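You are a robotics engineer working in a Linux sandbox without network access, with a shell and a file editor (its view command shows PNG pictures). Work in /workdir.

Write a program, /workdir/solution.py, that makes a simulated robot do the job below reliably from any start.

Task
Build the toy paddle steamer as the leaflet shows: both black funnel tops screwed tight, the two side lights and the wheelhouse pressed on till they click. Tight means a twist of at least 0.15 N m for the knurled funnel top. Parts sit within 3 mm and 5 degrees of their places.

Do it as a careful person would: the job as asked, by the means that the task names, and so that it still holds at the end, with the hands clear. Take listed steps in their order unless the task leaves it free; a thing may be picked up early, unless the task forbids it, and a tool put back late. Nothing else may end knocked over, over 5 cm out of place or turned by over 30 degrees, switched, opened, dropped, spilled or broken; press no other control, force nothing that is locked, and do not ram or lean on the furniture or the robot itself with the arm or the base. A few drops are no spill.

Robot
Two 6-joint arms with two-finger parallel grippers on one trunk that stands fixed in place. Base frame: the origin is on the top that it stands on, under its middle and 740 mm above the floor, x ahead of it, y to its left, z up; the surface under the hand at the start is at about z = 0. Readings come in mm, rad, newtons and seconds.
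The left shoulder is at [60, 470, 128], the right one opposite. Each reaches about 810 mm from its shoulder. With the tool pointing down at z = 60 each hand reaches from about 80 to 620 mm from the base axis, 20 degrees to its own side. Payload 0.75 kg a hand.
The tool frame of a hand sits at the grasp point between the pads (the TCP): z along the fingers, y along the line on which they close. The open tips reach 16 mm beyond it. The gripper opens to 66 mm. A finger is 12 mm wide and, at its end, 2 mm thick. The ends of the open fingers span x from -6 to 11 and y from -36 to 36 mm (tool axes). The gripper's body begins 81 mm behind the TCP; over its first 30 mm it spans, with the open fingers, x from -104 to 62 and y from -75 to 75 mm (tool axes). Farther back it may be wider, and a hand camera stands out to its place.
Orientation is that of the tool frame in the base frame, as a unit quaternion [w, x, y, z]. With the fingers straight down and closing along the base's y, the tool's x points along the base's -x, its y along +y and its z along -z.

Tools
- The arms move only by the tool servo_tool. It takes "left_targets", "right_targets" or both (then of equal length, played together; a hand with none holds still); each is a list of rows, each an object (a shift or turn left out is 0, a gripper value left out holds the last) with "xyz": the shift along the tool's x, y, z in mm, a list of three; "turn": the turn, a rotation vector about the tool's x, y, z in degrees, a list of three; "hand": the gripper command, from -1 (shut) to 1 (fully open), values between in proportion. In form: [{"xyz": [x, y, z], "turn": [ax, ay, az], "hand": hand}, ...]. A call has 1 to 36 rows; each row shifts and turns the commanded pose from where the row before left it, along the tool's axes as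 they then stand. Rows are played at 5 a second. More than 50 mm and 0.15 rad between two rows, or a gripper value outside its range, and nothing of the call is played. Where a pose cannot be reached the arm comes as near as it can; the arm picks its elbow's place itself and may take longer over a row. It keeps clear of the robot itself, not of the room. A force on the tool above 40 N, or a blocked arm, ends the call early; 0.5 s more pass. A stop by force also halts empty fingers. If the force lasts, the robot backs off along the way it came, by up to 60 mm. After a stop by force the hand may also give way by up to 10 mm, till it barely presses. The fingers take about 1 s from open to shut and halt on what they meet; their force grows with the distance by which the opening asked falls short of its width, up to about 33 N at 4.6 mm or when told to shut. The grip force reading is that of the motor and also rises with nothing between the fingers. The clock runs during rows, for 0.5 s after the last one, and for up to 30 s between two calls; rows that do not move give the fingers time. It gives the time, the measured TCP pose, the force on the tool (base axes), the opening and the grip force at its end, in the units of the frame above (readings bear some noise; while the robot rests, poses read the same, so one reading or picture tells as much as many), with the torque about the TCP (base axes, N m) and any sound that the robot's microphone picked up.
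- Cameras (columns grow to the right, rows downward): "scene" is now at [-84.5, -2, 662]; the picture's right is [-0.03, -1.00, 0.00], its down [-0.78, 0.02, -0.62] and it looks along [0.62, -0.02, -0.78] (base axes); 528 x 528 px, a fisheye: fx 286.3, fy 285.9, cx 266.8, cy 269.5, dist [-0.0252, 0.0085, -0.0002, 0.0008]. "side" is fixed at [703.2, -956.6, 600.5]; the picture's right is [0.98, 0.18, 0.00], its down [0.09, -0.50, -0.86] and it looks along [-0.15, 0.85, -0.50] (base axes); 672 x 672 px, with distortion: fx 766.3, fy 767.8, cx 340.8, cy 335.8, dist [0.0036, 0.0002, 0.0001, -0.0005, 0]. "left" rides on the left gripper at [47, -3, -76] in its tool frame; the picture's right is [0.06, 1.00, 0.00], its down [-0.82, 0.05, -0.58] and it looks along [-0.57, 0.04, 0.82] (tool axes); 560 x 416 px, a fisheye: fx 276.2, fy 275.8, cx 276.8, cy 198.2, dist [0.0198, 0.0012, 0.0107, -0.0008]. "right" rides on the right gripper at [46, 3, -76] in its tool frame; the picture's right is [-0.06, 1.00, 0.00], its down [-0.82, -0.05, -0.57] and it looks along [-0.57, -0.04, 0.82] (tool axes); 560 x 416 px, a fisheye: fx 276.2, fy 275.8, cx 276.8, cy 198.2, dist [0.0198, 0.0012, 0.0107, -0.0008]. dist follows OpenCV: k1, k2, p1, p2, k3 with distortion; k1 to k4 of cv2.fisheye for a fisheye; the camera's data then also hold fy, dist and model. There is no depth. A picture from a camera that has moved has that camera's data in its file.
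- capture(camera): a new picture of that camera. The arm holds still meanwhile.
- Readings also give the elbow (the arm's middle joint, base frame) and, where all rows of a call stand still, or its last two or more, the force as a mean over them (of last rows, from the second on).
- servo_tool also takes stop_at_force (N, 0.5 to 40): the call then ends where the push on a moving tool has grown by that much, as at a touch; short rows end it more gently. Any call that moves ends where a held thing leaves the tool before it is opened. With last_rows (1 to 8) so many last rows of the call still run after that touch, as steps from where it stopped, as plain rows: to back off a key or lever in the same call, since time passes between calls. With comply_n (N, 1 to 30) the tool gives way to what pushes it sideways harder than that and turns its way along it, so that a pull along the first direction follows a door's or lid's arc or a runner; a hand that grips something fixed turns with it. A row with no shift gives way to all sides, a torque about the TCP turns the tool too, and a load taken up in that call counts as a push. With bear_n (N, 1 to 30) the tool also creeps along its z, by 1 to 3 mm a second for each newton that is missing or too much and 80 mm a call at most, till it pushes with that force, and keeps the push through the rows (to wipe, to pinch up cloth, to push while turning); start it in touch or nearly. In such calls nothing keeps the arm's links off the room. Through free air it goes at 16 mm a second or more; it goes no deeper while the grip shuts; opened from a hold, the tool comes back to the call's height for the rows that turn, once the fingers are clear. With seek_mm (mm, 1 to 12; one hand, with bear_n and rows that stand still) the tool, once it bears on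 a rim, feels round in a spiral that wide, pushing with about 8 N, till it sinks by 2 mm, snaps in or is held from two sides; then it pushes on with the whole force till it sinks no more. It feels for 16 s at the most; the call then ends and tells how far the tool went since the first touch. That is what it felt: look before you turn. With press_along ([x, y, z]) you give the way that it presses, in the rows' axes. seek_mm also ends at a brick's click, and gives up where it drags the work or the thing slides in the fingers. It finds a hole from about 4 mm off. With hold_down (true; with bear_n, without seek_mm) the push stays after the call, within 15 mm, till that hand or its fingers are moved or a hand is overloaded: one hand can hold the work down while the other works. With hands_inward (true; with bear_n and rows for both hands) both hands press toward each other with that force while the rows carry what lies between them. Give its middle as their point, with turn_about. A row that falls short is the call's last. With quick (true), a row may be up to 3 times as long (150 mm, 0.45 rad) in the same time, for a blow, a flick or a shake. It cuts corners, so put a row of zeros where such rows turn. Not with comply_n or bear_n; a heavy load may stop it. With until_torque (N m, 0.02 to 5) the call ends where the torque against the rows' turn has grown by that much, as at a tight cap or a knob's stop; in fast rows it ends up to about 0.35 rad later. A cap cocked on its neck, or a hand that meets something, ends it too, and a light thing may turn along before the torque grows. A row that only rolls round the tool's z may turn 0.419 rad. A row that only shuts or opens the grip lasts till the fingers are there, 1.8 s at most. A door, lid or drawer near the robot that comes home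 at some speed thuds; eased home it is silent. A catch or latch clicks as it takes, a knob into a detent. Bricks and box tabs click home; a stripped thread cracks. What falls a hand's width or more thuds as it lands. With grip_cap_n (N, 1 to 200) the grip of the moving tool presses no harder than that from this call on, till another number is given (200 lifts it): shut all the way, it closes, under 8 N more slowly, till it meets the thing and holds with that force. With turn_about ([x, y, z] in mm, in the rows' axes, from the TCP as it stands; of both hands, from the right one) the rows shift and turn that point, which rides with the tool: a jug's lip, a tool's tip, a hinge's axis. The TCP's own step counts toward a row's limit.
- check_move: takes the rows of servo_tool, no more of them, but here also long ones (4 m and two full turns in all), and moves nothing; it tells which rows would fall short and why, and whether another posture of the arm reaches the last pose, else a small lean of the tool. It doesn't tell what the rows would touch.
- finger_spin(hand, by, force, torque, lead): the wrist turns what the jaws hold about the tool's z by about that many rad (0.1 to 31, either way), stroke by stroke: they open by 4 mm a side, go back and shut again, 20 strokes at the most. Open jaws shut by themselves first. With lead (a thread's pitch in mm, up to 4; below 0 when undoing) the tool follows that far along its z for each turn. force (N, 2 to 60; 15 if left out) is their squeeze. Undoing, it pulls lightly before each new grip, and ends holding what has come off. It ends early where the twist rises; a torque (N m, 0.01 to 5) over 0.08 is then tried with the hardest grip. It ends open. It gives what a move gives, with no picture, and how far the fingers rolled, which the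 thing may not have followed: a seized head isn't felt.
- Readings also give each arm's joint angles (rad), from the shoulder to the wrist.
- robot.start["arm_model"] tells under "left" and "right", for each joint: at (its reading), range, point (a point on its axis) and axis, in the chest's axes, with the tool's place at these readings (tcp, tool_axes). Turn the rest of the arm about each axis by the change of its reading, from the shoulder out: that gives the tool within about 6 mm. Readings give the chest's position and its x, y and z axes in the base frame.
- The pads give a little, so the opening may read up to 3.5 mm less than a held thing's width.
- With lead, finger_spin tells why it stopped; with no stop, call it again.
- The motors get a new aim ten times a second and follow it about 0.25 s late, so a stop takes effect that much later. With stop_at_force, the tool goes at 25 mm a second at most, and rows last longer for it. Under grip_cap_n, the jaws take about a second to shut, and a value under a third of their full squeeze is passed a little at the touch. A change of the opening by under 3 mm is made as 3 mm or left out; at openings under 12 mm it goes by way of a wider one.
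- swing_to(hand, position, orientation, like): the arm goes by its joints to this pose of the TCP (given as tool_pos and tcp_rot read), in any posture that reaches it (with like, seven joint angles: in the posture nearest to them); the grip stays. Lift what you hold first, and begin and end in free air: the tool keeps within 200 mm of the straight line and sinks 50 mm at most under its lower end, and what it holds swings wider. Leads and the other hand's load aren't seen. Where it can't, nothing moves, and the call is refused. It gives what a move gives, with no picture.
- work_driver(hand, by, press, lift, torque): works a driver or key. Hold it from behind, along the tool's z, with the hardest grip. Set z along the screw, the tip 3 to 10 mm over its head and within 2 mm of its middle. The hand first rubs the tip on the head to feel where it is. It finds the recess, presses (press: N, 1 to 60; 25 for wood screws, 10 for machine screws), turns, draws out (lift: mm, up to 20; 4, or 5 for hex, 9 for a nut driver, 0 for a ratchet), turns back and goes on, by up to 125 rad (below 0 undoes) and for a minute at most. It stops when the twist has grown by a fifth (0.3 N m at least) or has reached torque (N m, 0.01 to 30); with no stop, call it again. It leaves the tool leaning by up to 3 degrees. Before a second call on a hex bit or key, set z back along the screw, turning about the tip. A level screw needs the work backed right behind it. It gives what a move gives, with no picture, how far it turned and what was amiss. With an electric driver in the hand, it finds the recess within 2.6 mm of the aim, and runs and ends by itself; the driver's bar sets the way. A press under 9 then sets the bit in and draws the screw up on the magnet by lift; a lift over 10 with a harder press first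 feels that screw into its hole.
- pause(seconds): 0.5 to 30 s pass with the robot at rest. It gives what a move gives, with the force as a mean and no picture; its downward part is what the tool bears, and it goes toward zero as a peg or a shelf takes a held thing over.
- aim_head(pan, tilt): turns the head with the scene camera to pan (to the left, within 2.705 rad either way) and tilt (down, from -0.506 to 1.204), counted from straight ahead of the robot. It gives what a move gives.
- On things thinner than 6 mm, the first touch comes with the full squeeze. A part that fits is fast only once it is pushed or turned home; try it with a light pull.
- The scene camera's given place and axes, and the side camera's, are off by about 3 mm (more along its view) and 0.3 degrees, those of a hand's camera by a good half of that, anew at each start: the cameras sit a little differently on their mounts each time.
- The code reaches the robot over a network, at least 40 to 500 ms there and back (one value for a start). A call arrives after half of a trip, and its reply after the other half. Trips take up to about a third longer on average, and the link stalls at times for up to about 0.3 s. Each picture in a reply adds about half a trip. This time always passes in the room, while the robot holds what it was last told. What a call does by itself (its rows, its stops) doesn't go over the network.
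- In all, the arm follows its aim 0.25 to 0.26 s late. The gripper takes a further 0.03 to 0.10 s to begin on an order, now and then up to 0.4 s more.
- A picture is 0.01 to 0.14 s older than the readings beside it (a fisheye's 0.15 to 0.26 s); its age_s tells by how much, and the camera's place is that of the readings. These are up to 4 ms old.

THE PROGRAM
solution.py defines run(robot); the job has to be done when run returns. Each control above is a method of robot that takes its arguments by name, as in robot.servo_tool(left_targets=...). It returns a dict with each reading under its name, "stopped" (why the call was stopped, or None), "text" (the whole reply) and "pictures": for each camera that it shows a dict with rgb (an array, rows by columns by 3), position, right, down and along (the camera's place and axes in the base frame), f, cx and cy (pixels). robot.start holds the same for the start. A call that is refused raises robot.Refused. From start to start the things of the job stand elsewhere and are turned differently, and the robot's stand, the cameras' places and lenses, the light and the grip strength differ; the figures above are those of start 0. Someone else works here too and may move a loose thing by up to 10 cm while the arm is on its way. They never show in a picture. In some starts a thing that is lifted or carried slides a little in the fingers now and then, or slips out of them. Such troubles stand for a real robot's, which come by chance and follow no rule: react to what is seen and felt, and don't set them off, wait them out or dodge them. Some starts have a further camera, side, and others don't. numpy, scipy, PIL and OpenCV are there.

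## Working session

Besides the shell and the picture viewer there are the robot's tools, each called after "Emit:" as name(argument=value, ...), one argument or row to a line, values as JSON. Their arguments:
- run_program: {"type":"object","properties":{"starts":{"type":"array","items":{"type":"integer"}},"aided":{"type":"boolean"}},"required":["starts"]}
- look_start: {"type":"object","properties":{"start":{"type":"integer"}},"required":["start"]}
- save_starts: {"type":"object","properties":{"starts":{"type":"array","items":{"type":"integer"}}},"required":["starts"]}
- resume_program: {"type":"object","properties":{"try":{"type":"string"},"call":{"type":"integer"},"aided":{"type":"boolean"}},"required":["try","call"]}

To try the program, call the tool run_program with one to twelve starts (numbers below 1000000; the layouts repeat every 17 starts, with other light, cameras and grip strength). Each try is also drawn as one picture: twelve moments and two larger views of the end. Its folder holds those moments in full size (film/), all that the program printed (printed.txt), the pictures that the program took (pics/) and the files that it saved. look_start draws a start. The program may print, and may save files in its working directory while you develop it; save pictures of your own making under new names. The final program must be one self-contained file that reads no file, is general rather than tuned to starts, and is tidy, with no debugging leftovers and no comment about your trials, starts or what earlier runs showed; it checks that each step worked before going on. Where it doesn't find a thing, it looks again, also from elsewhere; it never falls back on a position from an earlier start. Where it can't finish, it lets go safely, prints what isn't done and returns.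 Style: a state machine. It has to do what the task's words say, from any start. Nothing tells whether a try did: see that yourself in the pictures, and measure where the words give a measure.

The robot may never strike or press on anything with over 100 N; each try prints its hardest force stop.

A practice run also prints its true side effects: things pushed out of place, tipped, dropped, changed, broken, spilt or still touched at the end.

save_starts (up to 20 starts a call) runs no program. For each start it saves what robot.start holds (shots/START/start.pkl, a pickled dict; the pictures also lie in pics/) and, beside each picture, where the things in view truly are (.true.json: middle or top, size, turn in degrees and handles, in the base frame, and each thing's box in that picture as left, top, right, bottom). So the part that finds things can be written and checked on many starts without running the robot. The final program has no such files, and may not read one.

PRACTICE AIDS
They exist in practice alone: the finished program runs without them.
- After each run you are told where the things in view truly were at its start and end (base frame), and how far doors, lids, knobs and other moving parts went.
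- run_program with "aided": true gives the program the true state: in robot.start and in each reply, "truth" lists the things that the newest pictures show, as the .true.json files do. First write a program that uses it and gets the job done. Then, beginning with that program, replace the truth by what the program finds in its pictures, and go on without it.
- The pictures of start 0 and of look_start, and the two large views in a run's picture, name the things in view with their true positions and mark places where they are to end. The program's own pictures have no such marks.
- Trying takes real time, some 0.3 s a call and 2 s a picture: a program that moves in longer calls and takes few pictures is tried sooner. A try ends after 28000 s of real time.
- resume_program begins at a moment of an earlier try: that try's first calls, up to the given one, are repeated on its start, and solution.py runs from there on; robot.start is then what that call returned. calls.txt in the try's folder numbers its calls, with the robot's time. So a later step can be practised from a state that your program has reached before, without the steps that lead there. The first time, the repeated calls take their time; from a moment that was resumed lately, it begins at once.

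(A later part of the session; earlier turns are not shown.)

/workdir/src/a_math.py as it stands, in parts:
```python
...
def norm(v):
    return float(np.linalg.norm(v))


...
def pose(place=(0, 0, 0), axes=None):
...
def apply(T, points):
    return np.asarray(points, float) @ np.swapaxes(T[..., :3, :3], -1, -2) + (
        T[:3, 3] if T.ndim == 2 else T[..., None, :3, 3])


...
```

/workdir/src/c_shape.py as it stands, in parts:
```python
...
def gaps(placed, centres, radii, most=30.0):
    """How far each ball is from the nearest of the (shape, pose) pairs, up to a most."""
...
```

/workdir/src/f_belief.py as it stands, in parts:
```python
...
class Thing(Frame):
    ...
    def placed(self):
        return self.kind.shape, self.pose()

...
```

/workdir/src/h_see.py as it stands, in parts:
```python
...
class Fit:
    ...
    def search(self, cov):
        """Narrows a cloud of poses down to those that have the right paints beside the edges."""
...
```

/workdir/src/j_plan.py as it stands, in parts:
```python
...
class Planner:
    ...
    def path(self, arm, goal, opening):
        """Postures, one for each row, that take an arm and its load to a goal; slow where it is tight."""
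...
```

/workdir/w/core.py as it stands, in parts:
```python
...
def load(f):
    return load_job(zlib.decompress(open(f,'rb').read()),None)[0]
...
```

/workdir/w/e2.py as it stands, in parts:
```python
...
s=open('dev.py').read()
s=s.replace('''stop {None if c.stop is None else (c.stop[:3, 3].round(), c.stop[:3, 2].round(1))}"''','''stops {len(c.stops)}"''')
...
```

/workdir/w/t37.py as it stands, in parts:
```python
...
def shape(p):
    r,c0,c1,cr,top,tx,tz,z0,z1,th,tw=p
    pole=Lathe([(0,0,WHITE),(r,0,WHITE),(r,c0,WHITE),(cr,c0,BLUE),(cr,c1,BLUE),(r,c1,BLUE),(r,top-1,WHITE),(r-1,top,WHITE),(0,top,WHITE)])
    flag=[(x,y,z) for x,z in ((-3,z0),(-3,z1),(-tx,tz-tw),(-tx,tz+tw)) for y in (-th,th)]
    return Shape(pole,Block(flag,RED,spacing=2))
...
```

View /workdir/w/t.png

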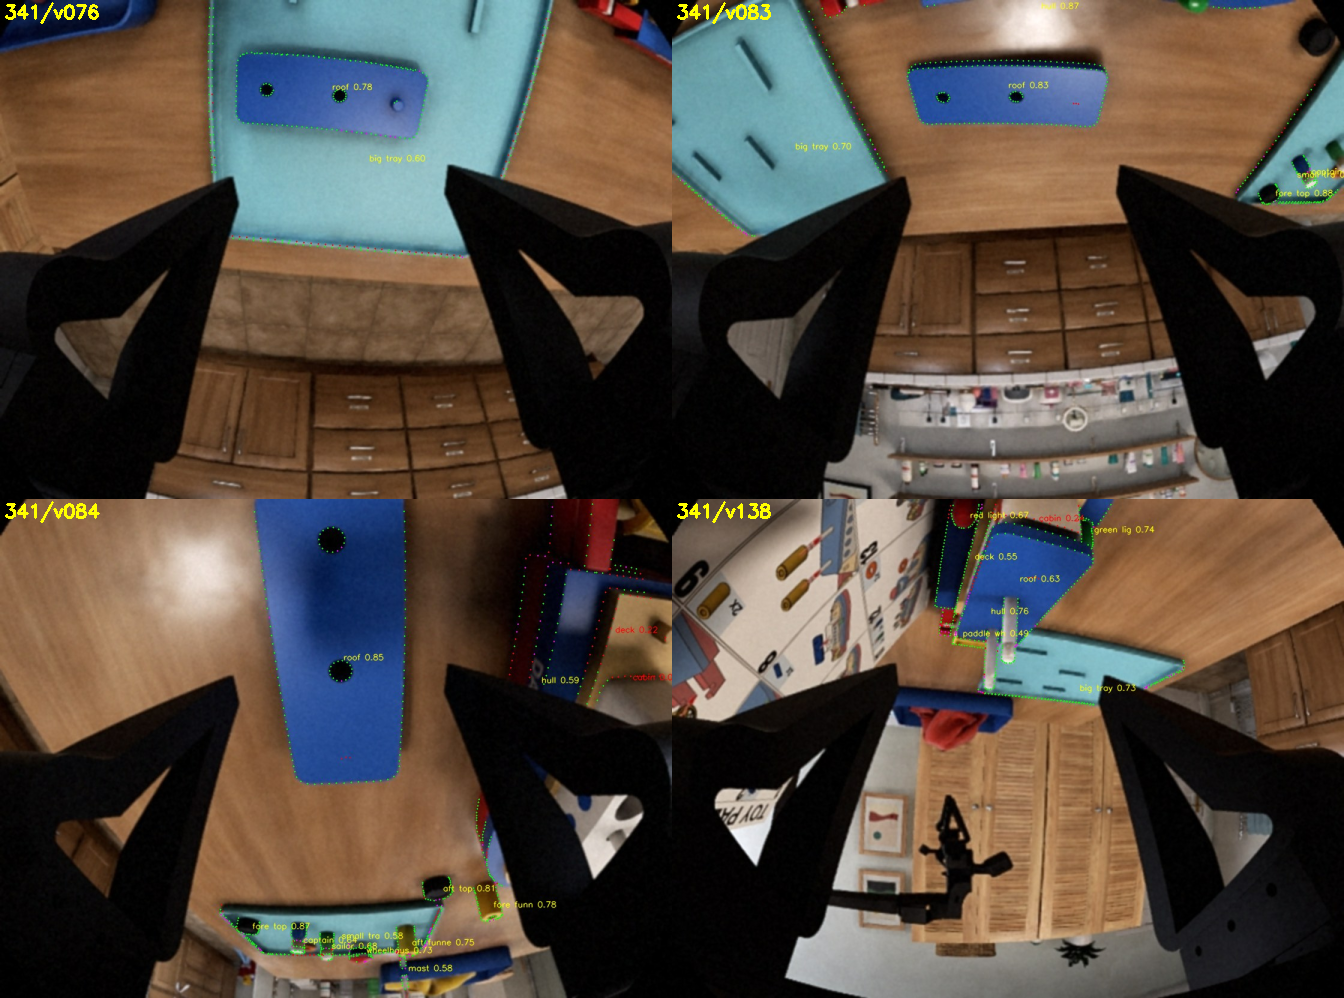

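```bash
cd /workdir; ls runs | tr '\n' ' ' | sed 's/_start/:/g' | cut -c1-3000; echo; for f in runs/*/dev.txt; do grep -B1 -A2 "SETBACK.*\(left the tool\|left the fingers\)" $f | grep RECOVER | sed "s|^|$(basename $(dirname $f)) |" | cut -c1-70; done; grep -l "held thing left" runs/041*/calls.txt
```

```text
002:0 003:0 004:0 004:3 004:6 004:9 005:0 005:6 006:0 006:6 007:0 007:1 007:2 007:3 008:0 008:3 009:0 009:6 010:0 010:3 010:6 011:1 011:2 011:3 011:4 011:5 012:4 013:4 014:0 014:10 014:11 014:12 014:13 014:14 014:15 014:16 014:6 014:7 014:8 014:9 015:10 015:11 015:14 015:15 015:3 015:6 016:10 017:10 018:10 019:10 020:10 021:17 021:18 021:20 021:21 021:22 021:23 021:24 021:25 021:26 021:28 021:29 021:30 022:22 023:22 024:22 025:20 026:19 026:27 026:31 026:32 026:33 026:34 026:35 026:37 026:38 026:39 026:41 026:47 027:36 027:40 027:42 027:43 027:44 027:45 027:46 027:50 027:54 027:55 027:58 027:64 028:40 029:40 030:40 031:40 032:48 032:49 032:51 032:52 032:53 032:57 032:59 032:67 032:70 032:71 032:72 032:81 033:70 034:67 035:5 036:5 037:5 038:5 039:60 039:61 039:62 039:63 039:65 039:66 039:68 039:69 039:74 039:75 039:76 039:84 040:101 040:85 040:86 040:87 040:88 040:89 040:91 040:92 040:93 040:94 040:96 040:98 041:102 041:103 041:104 041:105 041:106 041:107 041:108 041:109 041:110 041:111 041:112 041:113 046:103 046:208 046:217 046:309 046:318 046:321 046:332 046:336 046:341 046:350 046:351 046:353 

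021_start25 [286 562] RECOVER deck try 1.0 h -1.8 [367.7  27.7  83.3]
021_start28 [320 512] RECOVER cabin try 1.0 h -13.0 [362.6  62.9  88.9
024_start22 [215 372] RECOVER green light try 6.0 h 186.8 [354.7 -66.4
024_start22 [254 445] RECOVER green light try 7.0 h -14.2 [ 325.3 -183
027_start40 [258 465] RECOVER deck try 1.0 h 25.8 [348.9 -30.   83.8]
027_start55 [204 435] RECOVER red light try 2.0 h -25.2 [433.3   6.5  
032_start48 [336 586] RECOVER roof try 1.0 h 42.4 [393.8 -48.5 119.5]
032_start70 [397 776] RECOVER roof try 1.0 h 73.5 [ 382.2 -106.4   78.
039_start63 [418 656] RECOVER roof try 1.0 h -22.8 [420.1 -23.4  69.1]
046_start103 [311 606] RECOVER deck try 1.0 h 13.5 [369.3 -16.8  82.8]
046_start341 [421 760] RECOVER roof try 1.0 h 95.9 [371.8 -53.2  90.3]
```

```bash
cd /workdir; cat src/l_drive.py; cat src/g_arm.py | head -120; ls -t w | head -40 | tr '\n' ' '
```

```text
# ---------------------------------------------------------------------------
# Moving an arm whose joints sag and stick
# ---------------------------------------------------------------------------

MOST_ROWS = 36
LIGHT_GRIP, FULL_GRIP = 16, 200
SNUG_TWIST, TIGHT_TWIST = 0.09, 0.22
RUB_STROKE, LANDING_FORCE = 3.5, 13


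class Setback(Exception):
    """Something did not go as planned; the job takes stock and tries again."""


class NoPath(Setback):
    pass


def play(q):
    """How far each joint may stay behind its aim before it moves; more where it bears more."""
    reach = np.linalg.norm(chain(q)[6][..., :2, 3], axis=-1)
    return (np.multiply.outer(np.maximum(reach - 300, 0), [0, 0.0275, 0.013, 0, 0, 0])
            + [5.7, 6, 4.5, 1.5, 1.5, 2.5]) / 1000


def sag(q):
    """How far the aim has to lead the joints for the arm's own weight."""
    return play(q) * [0, -1, -1, 0, 0, 0] + [0, -0.007, -0.0045, 0, 0.001, 0]


def rows_through(aims):
    """Rows for servo_tool that lead through joint angles, split where they would be too long."""
    poses = chain(aims)[6]
    rows = []
    for k, move in enumerate(inverse(poses[:-1]) @ poses[1:]):
        count = 1 + int(max(norm(move[:3, 3]) / 47, norm(rotvec(move[:3, :3])) / 0.14))
        part = chain(np.linspace(aims[k], aims[k + 1], count + 1))[6]
        rows += [{"xyz": T[:3, 3].tolist(), "turn": np.degrees(rotvec(T[:3, :3])).tolist()}
                 for T in inverse(part[:-1]) @ part[1:]]
    return rows


class Drive:
    """Commands one arm. A joint follows its aim with a bias, and with some play on each change of direction."""

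    def __init__(self, robot, world, arm):
        self.robot, self.world, self.arm = robot, world, arm
        self.aim, self.bias, self.edge = arm.q, np.zeros(6), np.zeros(6)
        self.heard, self.drags = "", []

    def call(self, control, **arguments):
        try:
            reply = getattr(self.robot, control)(**arguments)
        except self.robot.Refused as refusal:
            raise Setback(str(refusal))
        for arm in self.world.arms:
            arm.note(reply)
        self.heard += str(reply.get("heard", ""))
        return reply

    def clicked(self):
        return "snap" in self.heard or "click" in self.heard

    def servo(self, rows, **options):
        """Plays rows; the aim is lost where they are stopped or fall short."""
        for first in range(0, len(rows), MOST_ROWS):
            reply = self.call("servo_tool", **{self.arm.name + "_targets": rows[first:first + MOST_ROWS]}, **options)
            if reply["stopped"] or "out of reach" in reply["text"]:
                self.fix_aim()
                if reply["stopped"] or len(rows) > 4:
                    raise Setback(reply["stopped"] or "out of reach")
        return reply

    def command(self, aims, opening=None, **options):
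        rows = rows_through(np.vstack([self.aim, aims]))
        if opening is not None:
            rows[0]["hand"] = 2 * float(opening) / FULL_OPENING - 1
        self.aim = aims[-1]
        self.servo(rows, **options)

    def fingers(self, opening, force=FULL_GRIP):
        self.servo([{"hand": 2 * float(opening) / FULL_OPENING - 1}], grip_cap_n=force)

    def roll(self, angle):
        """Rolls the hand about its own axis, and tells by how much the twist exceeds that of free turning."""
        count = 1 + int(abs(angle) / 0.35)
        self.aim = self.aim + np.r_[np.zeros(5), angle]
        self.edge[5] = np.sign(angle)
        reply = self.servo([{"turn": [0, 0, float(np.degrees(angle / count))]}] * count)
        twist = -np.dot(reply[self.arm.name + "_torque"], self.arm.tool.pose()[:3, 2])
        excess = twist - np.median(self.drags or twist)
        if angle > 0 and excess < SNUG_TWIST:
            self.drags.append(twist)
        return excess

    def lead(self, q):
        return q + sag(q) + self.bias + self.edge * play(q)

    def learn_bias(self, gain):
        error = self.aim - self.lead(self.arm.q)
        if np.abs(error).max() > 0.07:
            self.fix_aim()
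        else:
            self.bias = np.clip(self.bias + gain * error, -0.045, 0.045)

    def fix_aim(self):
        """Sets the arm's aim outright, to stay where it is; rows only ever shift the aim."""
        self.aim, self.edge = self.arm.q, np.zeros(6)
        aim = self.lead(self.arm.q)
        T = self.arm.shoulder @ chain(aim)[6]
        x, y, z, w = Rotation.from_matrix(T[:3, :3]).as_quat().tolist()
        with suppress(Setback):
            self.call("swing_to", hand=self.arm.name, position=T[:3, 3].tolist(), orientation=[w, x, y, z],
                      like=self.arm.readings)
            self.aim = aim

    def travel(self, path, opening=None):
        """Goes through free air along postures, one for each row."""
        moves = np.diff(np.vstack([self.arm.q, path]), axis=0)
        edges = np.clip(moves / 0.02, -0.7, 0.7)
        self.edge = edges[-1]
        self.command(path + sag(path) + self.bias + edges * play(path), opening)
        self.learn_bias(0.3)

    def slide(self, T, pace=8.0, opening=None, free=True, **options):
        """Moves the tool in a straight line to a pose, by so many mm a row, as far as the arm reaches."""
        arm = self.arm
        start = arm.tool.pose()
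        twist = difference(T, start)
        shares = np.linspace(0, 1, 2 + int(max(norm(twist[:3]), 100 * norm(twist[3:])) / pace))[1:]
        path = arm.angles(nudged(start, np.outer(shares, twist)))
        able = (arm.leeway(path) > min(arm.leeway(arm.q), 0) - 0.05) & (np.abs(path - arm.q).max(1) < 1.5)
        path = path[np.logical_and.accumulate(able)] if able[0] else arm.q[None]
        change = path[-1] - arm.q
        self.edge = np.where(np.abs(change) > 0.2 * play(arm.q), np.sign(change), self.edge)
        self.command(self.lead(path), opening, **options)
        if free and arm.force[2] > LANDING_FORCE and arm.tool.pose()[2, 3] > T[2, 3] + 5:
            self.fix_aim()
            raise Setback("the hand has landed on something")
        if free:
            self.learn_bias(0.5)

    def miss(self, T, point):
        """How far a point that rides with the tool is from its place at a pose; sideways counts most."""
        now = self.arm.tool.pose()
        off = apply(T, point) - apply(now, point)
        return max(norm(off[:2]), abs(off[2]) / 3, 35 * norm(difference(T, now)[3:]))

    def settle(self, T, tolerance, point=TIP, tries=6):
        """Corrects the tool's pose till it is within a tolerance; the wrist alone makes the finest moves."""
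        arm = self.arm
        for attempt in range(tries):
            if self.miss(T, point) < tolerance * (1 + 0.12 * attempt):
                break
            now = arm.tool.pose()
            off = apply(T, point) - apply(now, point)
            wrist = self.jacobian(apply(now, point))[:, 3:5]
            turns = np.linalg.solve(wrist[:2].T @ wrist[:2] + 400 * np.eye(2), wrist[:2].T @ off[:2])
            twist = wrist @ turns
            rest = max(norm(off[:2] - twist[:2]), abs(off[2] - twist[2]) / 3,
                       35 * norm(difference(T, now)[3:] - twist[3:]))
            if rest < 0.85 * tolerance:
                self.command((self.aim + np.r_[0, 0, 0, turns, 0])[None])
            else:
                self.slide(T)

    def jacobian(self, point):
        """How each joint moves a point that rides with the tool."""
        arm = self.arm
        frames = [pose(-point) @ arm.base.local @ T for T in chain(arm.q + arm.joints.offset)]
        return joint_twists(frames)

    def give(self):
        """By how many mm the tool yields to one newton from below."""
        return (self.jacobian(self.arm.tool.pose()[:3, 3])[2] ** 2 / STIFFNESS).sum()

    def push(self, point, force, rows=2):
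        """Leans straight down on a point of whatever the hand touches, by aiming each joint past its place."""
        q = self.arm.q
        strain = -force * self.jacobian(point)[2] / STIFFNESS
        self.edge = np.where(np.abs(strain) > 0.2 * play(q), np.sign(strain), 0)
        self.command(np.linspace(self.aim, self.lead(q) + strain, rows + 1)[1:])

    def rub(self, point, aside):
        """Rubs a point to and fro with the wrist, while the soft forearm draws it so many mm aside."""
        levers = np.linalg.norm(self.jacobian(point)[:3, 3:5], axis=0)
        turns = np.c_[np.full(12, aside), RUB_STROKE * np.sin(np.arange(1, 13) * np.pi / 2 - np.pi / 4)] / levers
        self.command(self.aim + np.pad(turns, ((0, 1), (3, 1))))


# ---------------------------------------------------------------------------
# The arms: kinematics, bulk, and what is known of their errors
# ---------------------------------------------------------------------------

UPPER_ARM, FOREARM, HAND = np.array([59.5, 0, 300]), 300.0, 199.8
LOWEST = np.array([-2.2, -1.7, 0.45, -2.9, 0.3, -2.9])
HIGHEST = np.array([2.2, 1.17, 2.9, 2.9, 2.08, 2.9])
STIFFNESS = np.array([43, 265, 227, 10.4, 90, 10.4]) * 1000
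WANDER = sigmas(0.5, 0.0018)
FULL_OPENING = 66.0
TIP = np.array([PAD_MIDDLE, 0, 16])


def chain(q):
    """The frames of the six joints and of the tool, from the shoulder."""
    frames, T = [], np.eye(4)
    links = [(0, 0, 0), (0, 0, 0), UPPER_ARM, (0, 0, FOREARM), (0, 0, 0), (0, 0, 0)]
    for joint, (axis, link) in enumerate(zip((2, 1, 1, 2, 1, 2), links)):
        T = T @ pose(link) @ turn(axis, q[..., joint])
        frames.append(T)
    return frames + [T @ pose((0, 0, HAND))]


def wrist_reach(q):
    """How far the wrist is in front of the arm's upright axis."""
    return (UPPER_ARM[0] * np.cos(q[..., 1]) + UPPER_ARM[2] * np.sin(q[..., 1])
            + FOREARM * np.sin(q[..., 1] + q[..., 2]))


def joint_twists(frames):
    """Each joint's motion as a twist about the origin, one column for each."""
    axes = np.array([T[:3, axis] for T, axis in zip(frames, (2, 1, 1, 2, 1, 2))])
    return np.hstack([np.cross([T[:3, 3] for T in frames[:6]], axes), axes]).T


def solve(T):
    """Joint angles for tool poses given from the shoulder; the elbow is straight where they are too far."""
    wrist = T[..., :3, 3] - HAND * T[..., :3, 2]
    upper, crook = norm(UPPER_ARM), np.arctan2(UPPER_ARM[0], UPPER_ARM[2])
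    bend = np.arccos(np.clip(((wrist ** 2).sum(-1) - upper ** 2 - FOREARM ** 2) / (2 * upper * FOREARM), -1, 1))
    swivel = heading(wrist)
    shoulder = (np.arctan2(np.hypot(wrist[..., 0], wrist[..., 1]), wrist[..., 2]) - crook
                - np.arctan2(FOREARM * np.sin(bend), upper + FOREARM * np.cos(bend)))
    M = turn(1, -shoulder - bend - crook) @ turn(2, -swivel) @ T
    return np.stack([swivel, shoulder, bend + crook, np.arctan2(M[..., 1, 2], M[..., 0, 2]),
                     np.arccos(np.clip(M[..., 2, 2], -1, 1)), np.arctan2(M[..., 2, 1], -M[..., 2, 0])], -1)


# A finger's sections: (z, least x, most x, inner y, outer y), with y counted from the opening.
FINGER = np.array([(16, -1.6, 8.6, 0, 0.1), (-14, -12.7, 14.2, 3.1, 14.5), (-40, -22.3, 19.1, 5.7, 27),
                   (-46, -27.5, 27, 6.6, 28.5), (-81, -22, 25, 8, 28.5)])
HAND_BOXES = [((-25, 22), (-75, 75), (-108, -81)), ((-38, 18), (-30, 30), (-170, -87)),
              ((-22, 22), (-32, 32), (-222, -170)), ((-114, -61), (-23, 23), (-139, -93)),
              ((-65, -35), (-12, 12), (-135, -112)), ((42, 62), (-10, 10), (-94, -74)),
              ((20, 50), (-10, 10), (-110, -88))]


def finger_blocks(side, opening, tip_paint, margin):
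    corners = [[(x, side * (y + opening / 2), row[0]) for x in row[1:3] for y in row[3:]] for row in FINGER]
    return [Block(corners[0] + corners[1], tip_paint, margin=margin, spacing=1),
            Block(corners[1] + corners[2], UNSEEN, margin=margin, spacing=20),
            Block(corners[2] + corners[3] + corners[4], UNSEEN, margin=2 * margin, spacing=20)]


def hand_balls():
    """Balls (x, y, z, radius, side) that cover the hand; a side of +1 or -1 moves with that finger."""
    balls = []
    for z in (15.4, 11, 5, -2, -10, -19, -29, -40, -52, -68):
        low, high, inner, outer = (np.interp(-z, -FINGER[:, 0], FINGER[:, k]) for k in range(1, 5))
        radius = max(1, (outer - inner) / 2)
        for x in np.linspace(low + radius, high - radius, 2 if z > 6 else 3):
            balls += [(x, side * (inner + radius), z - max(0, z + radius - 16), radius, side) for side in (-1, 1)]
    for spans in HAND_BOXES:
        half = min(14, *((high - low) / 2 for low, high in spans))
        steps = [np.linspace(low + half, high - half, int((high - low) / (1.7 * half) + 0.3)) for low, high in spans]
        balls += [(*centre, 1.2 * half, 0) for centre in zip(*grid(*steps))]
    return np.array(balls)


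BALLS = hand_balls()
PALM = Shape(*(box(*spans, UNSEEN, spacing=30) for spans in HAND_BOXES))
FINGERS = {side: Shape(*finger_blocks(side, 0, UNSEEN, 0.6)) for side in (-1, 1)}
OPEN_FINGERS = Shape(*finger_blocks(-1, FULL_OPENING, BLACK, 0), *finger_blocks(1, FULL_OPENING, BLACK, 0))
LINK = Shape(rod(36, -30, 320, UNSEEN, spacing=30))
FOOT = Shape(rod(115, -128, -100, UNSEEN, spacing=30), rod(70, -100, 40, UNSEEN, spacing=30))
UPPER_BALLS = np.array([(0, 0, z, 24) for z in range(80, 241, 32)] + [(5, 0, 290, 50), (55, 0, 300, 55)], float)
FORE_BALLS = np.array([(0, 0, z, 36) for z in (60, 100, 140, 180, 220, 260, 300)], float)
LINK_RADII = np.r_[UPPER_BALLS[:, 3], FORE_BALLS[:, 3]] + 8


def hand_centres(opening):
    """The balls' centres in the tool's frame, for one opening or for many."""
    return BALLS[:, :3] + np.multiply.outer(opening, np.outer(BALLS[:, 4], [0, 0.5, 0]))


class Joints(Frame):
    """The tool's pose from the shoulder: joint angles as read, plus unknown offsets."""

    def __init__(self, belief, base):
        super().__init__(belief, base, sigma=np.array([0.025, 0.025, 0.03, 0.05, 0.05, 0.05]))
        self.read, self.offset = np.zeros(6), np.zeros(6)

    def own_slope(self, above):
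        return joint_twists([above @ T for T in chain(self.read + self.offset)])

    def nudge(self, change):
        self.offset = self.offset + change
        self.local = chain(self.read + self.offset)[6]


class Arm:
    """Where an arm, its tool and its camera truly are; angles are counted as the motors read them."""

    def __init__(self, belief, name, start):
        self.name, self.side = name, 1 if name == "left" else -1
        self.shoulder = pose((60, 470 * self.side, 128))
        self.base = Frame(belief, None, self.shoulder, sigmas(5, 0.01))
        self.joints = Joints(belief, self.base)
t.png h3a.txt h3b.txt head5.py light.py head.py e900.py head4.py head3.py head2.py h3.png h2.png h1.png h0.png dev.py e3.py t64.py fk_032_start81.txt fk_039_start84.txt fake.py fk_039_start69.txt fk_039_start76.txt fk.sh e2.py e1.py t63.py t2.png t62.py lights2.pkl t61.py lights.pkl t60.py t59.py t58.py t57.py t56.py t55.py t54.npy t54.py x9.py 
```

```bash
cd /workdir/w; grep -n "hold h" dev.py | cut -c1-260; cat > slips.py <<'E'
import glob,re,os,numpy as np
for f in sorted(glob.glob('/workdir/runs/0[234]*/dev.txt')):
    run=os.path.basename(os.path.dirname(f))
    if int(run[:3]) not in (21,26,27,32,39,40,46): continue
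    part=None;n=0;out=[];takes=0
    for l in open(f):
        m=re.match(r'\[(\d+) (\d+)\] TAKE (.*) try',l)
        if m: part=m[3];n=0;takes+=1
        m=re.match(r'\[(\d+) (\d+)\] +hold h .* moved \[(.*)\]',l)
        if m:
            n+=1;v=np.array(m[3].split(),float)
            if n<=2 and (np.linalg.norm(v[:3])>2.2 or np.linalg.norm(v[3:])>4.5): out.append('#%d %s@%s/%d %s'%(takes,part,m[2],n,v))
        if 'SETBACK' in l and 'left the' in l: out.append('#%d %s OUT %s'%(takes,part,l[:50].strip()))
    if out: print(run,' | '.join(out)[:420])
E
python slips.py
```

```text
153:wrap_method(Job, "check_hold", lambda j, o, p, d: dlog("  hold h %.1f -> %.1f" % (p[0], j.height()), "moved", difference(j.part.local, p[1]) * (1, 1, 1, 57, 57, 57)), lambda j, d: (j.height(), j.part.local))
021_start25 #8 deck OUT [286 562] SETBACK stopped in row 4 (right hand): t
021_start28 #9 cabin OUT [320 512] SETBACK stopped in row 1 (right hand): t
027_start40 #7 deck OUT [258 465] SETBACK stopped in row 10 (right hand):
027_start55 #5 red light OUT [204 435] SETBACK stopped in row 4 (left hand): th
032_start48 #10 roof OUT [336 586] SETBACK stopped in row 6 (right hand): t
032_start70 #11 roof OUT [397 776] SETBACK stopped in row 8 (right hand): t
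039_start60 #5 green light@321/1 [ -1.7   0.    2.1   0.2 -11.   -0.5]
039_start63 #9 roof OUT [418 656] SETBACK stopped in row 9 (right hand): t
039_start65 #2 paddle wheel@165/1 [-1.9 -0.  -1.4  0.  -0.2  0.3]
040_start86 #11 roof@697/2 [0.4 0.  1.  0.  4.6 0. ]
040_start89 #20 mast@1524/1 [ 2.  -0.5  1.   0.9  0.4  0. ]
040_start98 #19 mast@1513/1 [-0.2  0.4 -0.2 -0.9 -0.7  5.3]
046_start103 #9 deck OUT [311 606] SETBACK stopped in row 9 (right hand): t
046_start208 #15 wheelhouse@1529/1 [-2.7  0.2 -1.8  1.1 -1.5  0. ]
046_start341 #10 roof OUT [421 760] SETBACK stopped in row 17 (right hand):
```

```bash
cd /workdir/w; ls x*.py; cat x9.py | head -90; for r in 035 036 037 038; do echo == $r; cut -c1-200 ../runs/${r}_start5/printed.txt | head -30; done; python - <<'E'
import json
for t in json.load(open('/workdir/shots/5/pics/000_scene.true.json'))['things']:
    if 'light' in t['name']: print(t)
E
```

```text
x1.py
x2.py
x3.py
x4.py
x5.py
x6.py
x7.py
x8.py
x9.py
x_thumb.py
x_thumb2.py
x_thumb3.py
xskip.py
def xpeek(self, tag):
    self.drive.call("pause", seconds=0.5); r = self.robot.capture(camera=self.arm.name); r2 = self.drive.call("pause", seconds=0.5)
    tr = {t["name"]: t for t in (r["truth"]["things"] if isinstance(r["truth"], dict) else r["truth"])}
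    dlog("PEEK", tag, "tool", self.arm.tool.pose()[:3, 3], "F", DEV["F"][self.arm.name], "Tq", np.array(r2[self.arm.name + "_torque"]) * 100, "w", self.arm.width,
         *[(n[:9], tr[n]["centre"], tr[n]["tilt"], tr[n]["yaw"]) for n in ("green side light", "toy captain") if n in tr])
    DEV["pics"] += 1; cv2.imwrite("p%03d.jpg" % DEV["pics"], r["pictures"][self.arm.name]["rgb"][:, :, ::-1])
def about(v, p): return pose(p) @ pose((0, 0, 0), rot(np.array(v, float))) @ pose(-p)
def xgrip(self, lean=0.6):
    arm, part, drive = self.arm, self.part, self.drive
    tray = self.world.things["small tray"]
    W = pose(part.pose()[:3, 3], tray.pose()[:3, :3])
    self.carry.grip = inverse(part.pose()) @ W @ pose((0, 0, 8.5)) @ turn(1, -lean) @ DOWN @ pose((-3, 0, -11))
    self.grasp()
    W = pose(part.pose()[:3, 3], tray.pose()[:3, :3])
    part.put(arm.tool, inverse(arm.tool.pose()) @ part.pose(), sigmas((1, 0.4, 1), 0.025)); arm.held = part
    return W

def xtake(self):
    arm, part, drive = self.arm, self.part, self.drive
    planned = part.pose() @ self.carry.grip
    for k in range(3):
        self.carry.grip = inverse(pose((0, 0, 0), part.pose()[:3, :3])) @ pose((0, 0, 9), planned[:3, :3]) @ pose((-3, 0, -11))
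        try: self.grasp(); break
        except Setback as e: dlog(e)
    W = part.pose()
    part.put(arm.tool, inverse(arm.tool.pose()) @ part.pose(), sigmas((1, 0.4, 1), 0.025)); arm.held = part
    T0 = arm.tool.pose(); pivot = apply(W, (0, 0, 6))
    xpeek(self, "gripped")
    axis = np.cross(UP, T0[:3, 1]); axis = axis * np.sign(-axis[0])
    for a, z in ((0.15, -4), (0.27, -10)):
        drive.slide(raised(about(a * axis, pivot) @ T0, z), 5, free=False)
        xpeek(self, "diag %.2f" % a)
    for k in range(2):
        drive.call("pause", seconds=30); xpeek(self, "wait")
    drive.slide(T0, 5, free=False); drive.fingers(26); xpeek(self, "free")
    return None
xtake.__name__ = "take"
Job.take = xtake
== 035
t 79 calls 41 pics 11 real 99 left 1
== 036
setback 56 take green light the hand does not get to the thing
t 197 calls 131 pics 26 real 241 left 1
== 037
setback 44 take green light the thing is not where it was
t 86 calls 44 pics 12 real 7 left 1
== 038
t 174 calls 74 pics 19 real 368 left 1
{'name': 'red side light', 'centre': [526.0, 144.0, 12.0], 'size': [16.0, 16.0, 23.0], 'yaw': -150.0, 'tilt': 90, 'foot_top_z': [4.0, 20.0]}
{'name': 'green side light', 'centre': [643.0, 97.0, 17.0], 'size': [16.0, 16.0, 23.0], 'yaw': 135.0, 'tilt': 0, 'foot_top_z': [5.0, 28.0]}
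```

```bash
cd /workdir/w; for f in x1 x2 x3 x4 x5 x6 x7 x8; do echo "=== $f"; sed -n '/^def xtake/,/^xtake/p' $f.py | cut -c1-150 | head -40; done | head -190; grep -h PEEK ../runs/03[5678]_start5/dev.txt | cut -c1-200; cat build.py
```

```text
=== x1
=== x2
=== x3
=== x4
def xtake(self):
    arm, part, drive = self.arm, self.part, self.drive
    self.grasp()
    hold = inverse(arm.tool.pose()) @ part.pose()
    part.put(arm.tool, hold, sigmas((1, 0.4, 1), 0.025)); arm.held = part
    T0 = arm.tool.pose()
    def peek(): self.robot.capture(camera="left")
    drive.slide(raised(T0, 14), 3, free=False); peek()
    for k in range(4):
        for _ in range(2): drive.call("pause", seconds=30)
        peek()
    return None
xtake.__name__ = "take"
=== x5
def xtake(self):
    arm, part, drive = self.arm, self.part, self.drive
    self.grasp()
    foot = part.pose()[:3, 3].copy()
    hold = inverse(arm.tool.pose()) @ part.pose()
    part.put(arm.tool, hold, sigmas((1, 0.4, 1), 0.025)); arm.held = part
    T0 = arm.tool.pose()
    def about(v, p): return pose(p) @ pose((0, 0, 0), rot(np.array(v, float))) @ pose(-p)
    def peek(): drive.call("pause", seconds=0.5); self.robot.capture(camera="left"); dlog("PEEK", arm.tool.pose()[:3, 3], DEV["F"], arm.width)
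    other, tools, cost, x = brace_options(self)
    k = (cost - x / 15).argmin(); T = tools[k]; helper = self.drives[other]
    dlog("brace", x[k], cost[k], T[:3, 3], T[:3, 2])
    path = self.planner.path(other, other.angles(raised(T, 30)), 66)
    helper.travel(path, 0)
    helper.settle(raised(T, 8), 1.5); self.look(other)
    helper.slide(raised(T, -2), 3, free=False)
    for f in (8, 16, 24): helper.push(apply(other.tool.pose(), TIP), f)
    peek()
    for f in (3, 6, 9, 12, 16):
        drive.push(part.pose()[:3, 3], -f); peek()
        if arm.tool.pose()[2, 3] - T0[2, 3] > 14: break
    for a in (0.2, -0.2, 0.3, -0.3, 0):
        drive.slide(raised(about((0, 0, a), foot) @ T0, 14), 6, free=False)
    peek()
    return None
xtake.__name__ = "take"
=== x6
=== x7
=== x8
def xtake(self):
    arm, part, drive = self.arm, self.part, self.drive
    W = xgrip(self); T0 = arm.tool.pose(); pivot = apply(W, (0, 0, 6))
    xpeek(self, "gripped")
    for name, axis, angles in (("inward", -W[:3, 0], (0.15, 0.3, 0.42, 0)), ("long", -W[:3, 1], (0.15, 0.3, 0)), ("inward", -W[:3, 0], (0.42, 0))):
        for a in angles:
            drive.slide(raised(about(a * axis, pivot) @ T0, 5), 5, free=False)
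            xpeek(self, "%s %.2f" % (name, a))
    return None
xtake.__name__ = "take"
[95 161] PEEK gripped tool [641.4 100.   22.9] F [-14.2  10.8   1.9] Tq [ -6.  -9. -13.] w 15.2 ('green sid', [643.0, 97.0, 17.0], 0, 135.0) ('toy capta', [666.0, 177.0, 23.0], 0, 170.0)
[99 164] PEEK inward 0.15 tool [641.8 102.4  29.8] F [12.5 -9.6 -1.3] Tq [75. 10. -2.] w 15.6 ('green sid', [644.0, 98.0, 23.0], 3, 135.0) ('toy capta', [667.0, 178.0, 27.0], 2, 170.0)
[103 168] PEEK inward 0.30 tool [643.5 104.5  35.5] F [12.1 -9.6  1.7] Tq [114.  17.   9.] w 17.6 ('green sid', [646.0, 98.0, 28.0], 4, 136.0) ('toy capta', [668.0, 179.0, 30.0], 3, 171.0)
[107 172] PEEK inward 0.42 tool [644.  106.3  37.2] F [11.9 -8.2  1.3] Tq [118.  11.   0.] w 19.6 ('green sid', [647.0, 98.0, 29.0], 5, 136.0) ('toy capta', [669.0, 179.0, 30.0], 4, 171.0)
[111 176] PEEK inward 0.00 tool [642.1 100.4  27.8] F [-13.1  11.4   0.2] Tq [-26.  -2.   3.] w 15.2 ('green sid', [645.0, 97.0, 17.0], 1, 135.0) ('toy capta', [667.0, 178.0, 23.0], 0, 170.0)
[115 180] PEEK long 0.15 tool [639.1 100.5  27. ] F [ 14.1 -12.   -4. ] Tq [-5.  4.  3.] w 15.2 ('green sid', [644.0, 97.0, 17.0], 2, 135.0) ('toy capta', [667.0, 178.0, 23.0], 0, 170.0)
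[119 184] PEEK long 0.30 tool [637.4  99.7  25.7] F [ 11.  -10.2  -5.2] Tq [ 1. 10. 13.] w 15.2 ('green sid', [645.0, 97.0, 17.0], 2, 135.0) ('toy capta', [668.0, 177.0, 23.0], 0, 170.0)
[123 188] PEEK long 0.00 tool [641.6  99.4  27.7] F [-13.6   9.5   1. ] Tq [  2. -12.  -6.] w 14.8 ('green sid', [644.0, 96.0, 17.0], 1, 135.0) ('toy capta', [667.0, 177.0, 23.0], 0, 170.0)
[127 193] PEEK inward 0.42 tool [643.5 105.7  34.9] F [11.9 -7.9  1.7] Tq [108.  19.   6.] w 19.6 ('green sid', [646.0, 98.0, 26.0], 5, 136.0) ('toy capta', [669.0, 178.0, 29.0], 3, 170.0)
[131 197] PEEK inward 0.00 tool [641.6 100.1  28.4] F [-13.   10.7   0.7] Tq [-27.  -1.   5.] w 14.8 ('green sid', [644.0, 97.0, 17.0], 2, 135.0) ('toy capta', [668.0, 177.0, 23.0], 0, 170.0)
[53 95] PEEK gripped tool [637.5 101.7  19.4] F [ 4.  -3.8  2.1] Tq [15.  8. 14.] w 14.8 ('green sid', [643.0, 97.0, 17.0], 0, 135.0) ('toy capta', [666.0, 178.0, 23.0], 0, 170.0)
[57 99] PEEK diag 0.15 tool [637.7 103.2  20.6] F [ 14.  -10.7   0.1] Tq [84.  4.  8.] w 16.0 ('green sid', [644.0, 97.0, 17.0], 1, 135.0) ('toy capta', [667.0, 178.0, 24.0], 0, 170.0)
[61 102] PEEK diag 0.27 tool [638.9 103.8  20.6] F [12.3 -8.9  2.8] Tq [120.   5.   3.] w 17.6 ('green sid', [645.0, 97.0, 17.0], 1, 136.0) ('toy capta', [667.0, 178.0, 23.0], 0, 171.0)
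[65 135] PEEK wait tool [638.9 104.7  22.1] F [ 2.5 -2.8  0.9] Tq [73. -8. -6.] w 18.0 ('green sid', [645.0, 98.0, 18.0], 2, 136.0) ('toy capta', [667.0, 179.0, 24.0], 0, 171.0)
[69 168] PEEK wait tool [639.2 105.7  22.5] F [ 0.2 -1.1  2. ] Tq [64. -5. -2.] w 18.0 ('green sid', [645.0, 99.0, 19.0], 2, 136.0) ('toy capta', [667.0, 180.0, 24.0], 0, 171.0)
[74 174] PEEK free tool [637.8 101.5  20.5] F [-6.6  4.4  1. ] Tq [10.  1. -1.] w 25.6 ('green sid', [646.0, 100.0, 17.0], 2, 137.0) ('toy capta', [667.0, 181.0, 23.0], 0, 172.0)
import glob,sys,base64
src=''.join(open(f).read() for f in sorted(glob.glob('/workdir/src/[a-z]_*.py')))
import os,pickle
def when(a):
    n=int(os.path.basename(a)[1:5]);f=open(os.path.dirname(a)+'/calls.pkl','rb');t=0
    while True:
        try: c=pickle.load(f)
        except EOFError: return t
        if c[0]>n: return t
        t=float(c[3].get('t',t))
args=sys.argv[1:]
if 'final' not in args:
    src+=open('/workdir/w/dev.py').read()
    for a in args:
        if a.endswith('.pkl'): src+='\nRESUME = {**(RESUME or {}), %r: %r}\n'%(when(a),base64.b64encode(open(a,'rb').read()).decode())
        elif a.endswith('.py'): src+='\n'+open(a).read()
        else: src+='\ndef dev_stop(job, name):\n    return %s\n'%a
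compile(src,'solution.py','exec');open('/workdir/solution.py','w').write(src);print(len(src.split('\n')),'lines')
```

```bash
cd /workdir/w; cat ../src/f_belief.py | sed -n 60,106p; grep -n "^def " ../src/a_math.py | cut -c1-100 | tr '\n' ';'; sed -n 80,200p dev.py | cut -c1-220; cat > tilt.py <<'E'
from core import *
import re
for f in sorted(glob.glob('/workdir/runs/0[34]*/dev.txt')):
    run=os.path.dirname(f)
    if int(os.path.basename(run)[:3])<32: continue
    part=None;last=None
    for l in open(f):
        m=re.search(r'INSPECT (roof|deck) try (\d+)',l)
        if m: part=m[1] if int(m[2])>1 else None
        m=re.search(r'look v(\d+)',l)
        if m and part:
            try: job=load(run+'/w%03d.pkl'%(int(m[1])+1))
            except Exception as e: part=None;continue
            t=job.world.things[part];T=t.pose()
            if t.handled and t.found: print(os.path.basename(run),part,m[1],'pitch %.3f roll %.3f bow %.1f stern %.1f gap %.1f'%(T[2,0],T[2,1],apply(T,(t.kind.shape.high[0],0,0))[2],apply(T,(t.kind.shape.low[0],0,0))[2],gaps(job.world.placed(t),apply(T,t.kind.probes),0).min()))
            part=None
E
python tilt.py
```

```text
    def rides_on(self, other):
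        return self.parent is not None and (self.parent is other or self.parent.rides_on(other))

    def slope(self):
        """How the errors move this frame, as a twist about the base origin."""
        above = np.eye(4) if self.parent is None else self.parent.pose()
        slope = np.zeros((6, len(self.belief.cov))) if self.parent is None else self.parent.slope()
        slope[:, self.span] = self.own_slope(above)
        return slope

    def own_slope(self, above):
        return twist_map(apply(above, self.local[:3, 3]), above[:3, :3])

    def nudge(self, change):
        self.local = nudged(self.local, change)


class Thing(Frame):
    def __init__(self, belief, name, kind):
        super().__init__(belief)
        self.name, self.kind = name, kind
        self.found, self.handled, self.trust = False, False, 0.0

    def placed(self):
        return self.kind.shape, self.pose()

    def jolt(self):
        """How far a knock may shift it: on its floor, on the boat, or between the fingers."""
        if self.parent is None:
            return resting_sigmas(self.kind, self.local, 4) / (1, 1, 1, 1, 1, 3)
        return sigmas(2, 0.05) if isinstance(self.parent, Thing) else sigmas((3, 0.2, 3), (0.03, 0.2, 0.03))


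def sigmas(shift, angle):
    return np.r_[np.broadcast_to(shift, 3), np.broadcast_to(angle, 3)].astype(float)


def resting_sigmas(kind, T, shift):
    """How far a thing at rest may be from a guess; plates may lie across ribs and rims, and dropped things lean."""
    if min(abs(between(T[:3, 2], UP) - between(rest[:3, 2], UP)) for rest in kind.rests) > 0.15:
        return sigmas(shift, 0.1)
    yaw = 0.001 if kind.round and abs(T[2, 2]) > 0.7 else 0.12 if kind.large else 0.3
    if kind in PLATES:
        return sigmas((shift, shift, 5), (0.06, 0.06, yaw))
    if kind.round:
        return sigmas((shift, shift, 0.6), (0.02, 0.02, yaw))
    return sigmas((shift, shift, 0.3), (0.003, 0.003, yaw))
28:def unit(v):;32:def norm(v):;36:def heading(v):;40:def between(a, b):;45:def rot(vector):;49:def rotvec(matrix):;53:def pose(place=(0, 0, 0), axes=None):;62:def turn(axis, angle):;71:def inverse(T):;76:def apply(T, points):;81:def raised(T, height):;85:def backed(T, distance):;90:def nudged(T, twist):;95:def difference(A, B):;100:def twist_map(origin, axes=np.eye(3)):;108:def spread(length, spacing):;114:def grid(*values):;    open("w%03d.pkl" % (DEV["pics"] + 1), "wb").write(zlib.compress(dump_job(job, "look"), 1))
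    return {t.name for t in job.world.known()}
wrap_method(Job, "look", after_look, before_look)
def off(drive, T):
    return apply(drive.arm.tool.pose(), TIP) - apply(T, TIP)
wrap_method(Drive, "slide", lambda d, o, p, T, *a, **k: dlog("    slide", d.arm.name[0], "by", -p, "off", off(d, T), "ang %.0f" % (1000 * norm(difference(T, d.arm.tool.pose())[3:])), "F", DEV["F"][d.arm.name], *([] if k.
wrap_method(Drive, "travel", lambda d, o, p, path, *a, **k: dlog("    travel", d.arm.name[0], len(path), "at", d.arm.tool.pose()[:3, 3].round(), "q", (d.arm.q * 100).round().astype(int), "off", off(d, d.arm.frames(path[-
wrap_method(Drive, "push", lambda d, o, p, pt, f, *a, **k: dlog("    push", f, "moved", d.arm.tool.pose()[:3, 3] - p, "F", DEV["F"][d.arm.name]), lambda d, *a, **k: d.arm.tool.pose()[:3, 3])
wrap_method(Drive, "fix_aim", lambda d, o, p: dlog("    fix_aim"))
wrap_method(Planner, "peek", lambda s, T, p, arm, over: dlog("  peek", difference(T, over) * (1, 1, 1, 57, 57, 57)))
wrap_method(Drive, "roll", lambda d, o, p, a: dlog("    roll %.2f -> %.2f q6 %.2f w %.1f" % (a, o, d.arm.q[5], d.arm.width), "base %.2f" % np.median(d.drags or 0), DEV["F"][d.arm.name], d.arm.tool.pose()[:3, 3]))
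wrap_method(Drive, "fingers", lambda d, o, p, w, *a: dlog("    fingers", round(float(w), 1), "->", d.arm.width))
def say_carry(c):
    if c is None: return "None"
    T = c.thing.pose() @ c.grip
    return f"{c.thing.name} {c.arm.name} cost {c.cost:.1f} lean {np.degrees(np.arccos(-T[2, 2])):.0f} griptilt {np.degrees(np.arccos(np.clip(-c.grip[2, 2], -1, 1))):.0f} w {c.width} at {T[:3, 3].round()} stops {len(c.sto
wrap_method(Planner, "carry", lambda s, c, p, step: dlog("  plan", say_carry(c), "%.1fs" % (time.process_time() - p)), lambda *a: time.process_time())
def stations(course):
    return None if course is None else (len(course), [np.r_[T[:2, 3], np.degrees(heading(T[:3, 0]))].round() for T in course[[0, -1]]])
def ends(c): return None if c is None else (len(c), [(v * (1, 1, 57.3)).round() for v in c[[0, -1]]])
wrap_method(Harbour, "course", lambda s, c, p, steps, arm, h: c[0] < s.costs(s.now[None], steps)[0] and dlog("  course", arm.name, h, ends(c[1]), "cost %.1f now %.1f" % (c[0], s.costs(s.now[None], steps)[0]), "%.1fs" % (
wrap_method(Harbour, "towing", lambda s, c, p, *a: dlog("  towing", say_carry(c[0]), ends(c[1])))
wrap_method(View, "reconsider", lambda s, c, p, th: c and dlog("  FLIPPED", th.name))
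def seat_errors(job):
    out = []
    for step in STEPS:
        th = job.world.things[step.part]
        if th.rides_on(job.world.hull):
            seat = job.world.seat(step)
            out.append((step.part, job.world.hull.pose()[:3, :3].T @ (th.pose()[:3, 3] - seat[:3, 3]), round(float(np.degrees(between(th.pose()[:3, 2], seat[:3, 2]))), 1)))
    return out
def dev_run(job, state):
    began = time.time()
    while state:
        name = state.__name__
        DEV["states"] += 1
        open("s%04d_%s.pkl" % (DEV["calls"], name), "wb").write(zlib.compress(dump_job(job, name), 1))
        dlog(name.upper(), job.todo[0].part if job.todo else "", "try %.1f" % job.tries, "h %.1f" % job.height() if job.todo else "", station(job.world.hull.pose()) * (1, 1, 57.3))
        if dev_stop(job, name): break
        try:
            state = state()
        except Setback as e:
            dlog("SETBACK", e); print("setback", DEV["calls"], name, job.todo[0].part if job.todo else "", str(e)[:70])
            state = job.recover
        pass
    dlog("END", seat_errors(job))
    print("t %.0f calls %d pics %d real %.0f left %d" % (DEV["t"], DEV["calls"], DEV["pics"], time.time() - began, len(job.todo)))
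def dev_stop(job, name):
    return False
RESUME = None
def run(robot):
    spy = Spy(robot)
    try:
        if RESUME:
            job, name, DEV["calls"], DEV["pics"] = load_job(zlib.decompress(base64.b64decode(RESUME[min(RESUME, key=lambda t: abs(t - robot.start["t"]))])), spy)
            job.setbacks = 0; job.stalled = getattr(job, "stalled", False); job.planner.shunned = getattr(job.planner, "shunned", [])
            for d in job.drives.values(): d.drags = getattr(d, "drags", [])
            for arm in job.world.arms:
                if arm.name + "_width" in robot.start: arm.note(robot.start)
        else:
            job, name = Job(spy), "survey"
        dev_run(job, getattr(job, name))
    except Exception:
        dlog(traceback.format_exc()); print(traceback.format_exc()[-600:])
wrap_method(Drive, "settle", lambda d, o, p, T, tol, point=TIP, *a, **k: dlog("    settled", tol, "in", DEV["calls"] - p, "off", apply(d.arm.tool.pose(), point) - apply(T, point), "ang %.0f" % (1000 * norm(difference(T, 
wrap_method(Job, "lower", lambda j, o, p, rim, end: dlog("  lower from %.1f to %.1f" % (rim, end), o, "h %.1f" % j.height(), "xy", (j.part.pose() - j.world.seat(j.step))[:2, 3]))
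wrap_method(View, "hunt", lambda v, o, p, th: dlog("  hunt", th.name, v.saw(th), station(th.pose())))
def say_seat(w, out, pre, step):
    th, seat = w.things[step.part], w.seat(step)
    dlog("  seated", out, w.hull.pose()[:3, :3].T @ (th.pose()[:3, 3] - seat[:3, 3]), round(float(np.degrees(between(th.pose()[:3, 2], seat[:3, 2]))), 1))
wrap_method(World, "seated", say_seat)
wrap_method(Drive, "rub", lambda d, o, p, pt, a: dlog("    rub", a, "moved", apply(d.arm.tool.pose(), p) - pt, "F", DEV["F"][d.arm.name]), lambda d, pt, a: apply(inverse(d.arm.tool.pose()), pt))
wrap_method(Job, "coax", lambda j, o, p: dlog("  coax from %.1f" % p, o, "h %.1f" % j.height(), "xy", (j.part.pose() - j.world.seat(j.step))[:2, 3]), lambda j: j.height())
wrap_method(Job, "check_hold", lambda j, o, p, d: dlog("  hold h %.1f -> %.1f" % (p[0], j.height()), "moved", difference(j.part.local, p[1]) * (1, 1, 1, 57, 57, 57)), lambda j, d: (j.height(), j.part.local))
_rummage = rummage
def rummage(view, thing, clues):
    t = time.process_time(); _rummage(view, thing, clues); T = thing.pose()
    dlog("  rummage", thing.name, thing.found, apply(T, thing.kind.shape.centre).round(), T[:3, 2], "%.2f %.1fs" % (thing.trust, time.process_time() - t))
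Job.hold = None

wrap_method(Job, "bring", lambda j, o, p, *a, **k: dlog("  brought to", o[0][:3, 3].round(), o[0][:3, 2].round(1), "tilt %.0f" % np.degrees(norm(rotvec(o[1][:3, :3])))))
wrap_method(Job, "land", lambda j, o, p, b: dlog("  landed at berth", b, "of", len(j.course), "hold moved", difference(j.world.hull.local, p) * (1, 1, 1, 57, 57, 57), "off", difference(j.world.hull.pose(), j.course[b]) *Traceback (most recent call last):
  File "/workdir/w/tilt.py", line 15, in <module>
    if t.handled and t.found: print(os.path.basename(run),part,m[1],'pitch %.3f roll %.3f bow %.1f stern %.1f gap %.1f'%(T[2,0],T[2,1],apply(T,(t.kind.shape.high[0],0,0))[2],apply(T,(t.kind.shape.low[0],0,0))[2],gaps(job.world.placed(t),apply(T,t.kind.probes),0).min()))
       ^^^^^^^^^
AttributeError: 'Thing' object has no attribute 'handled'
```

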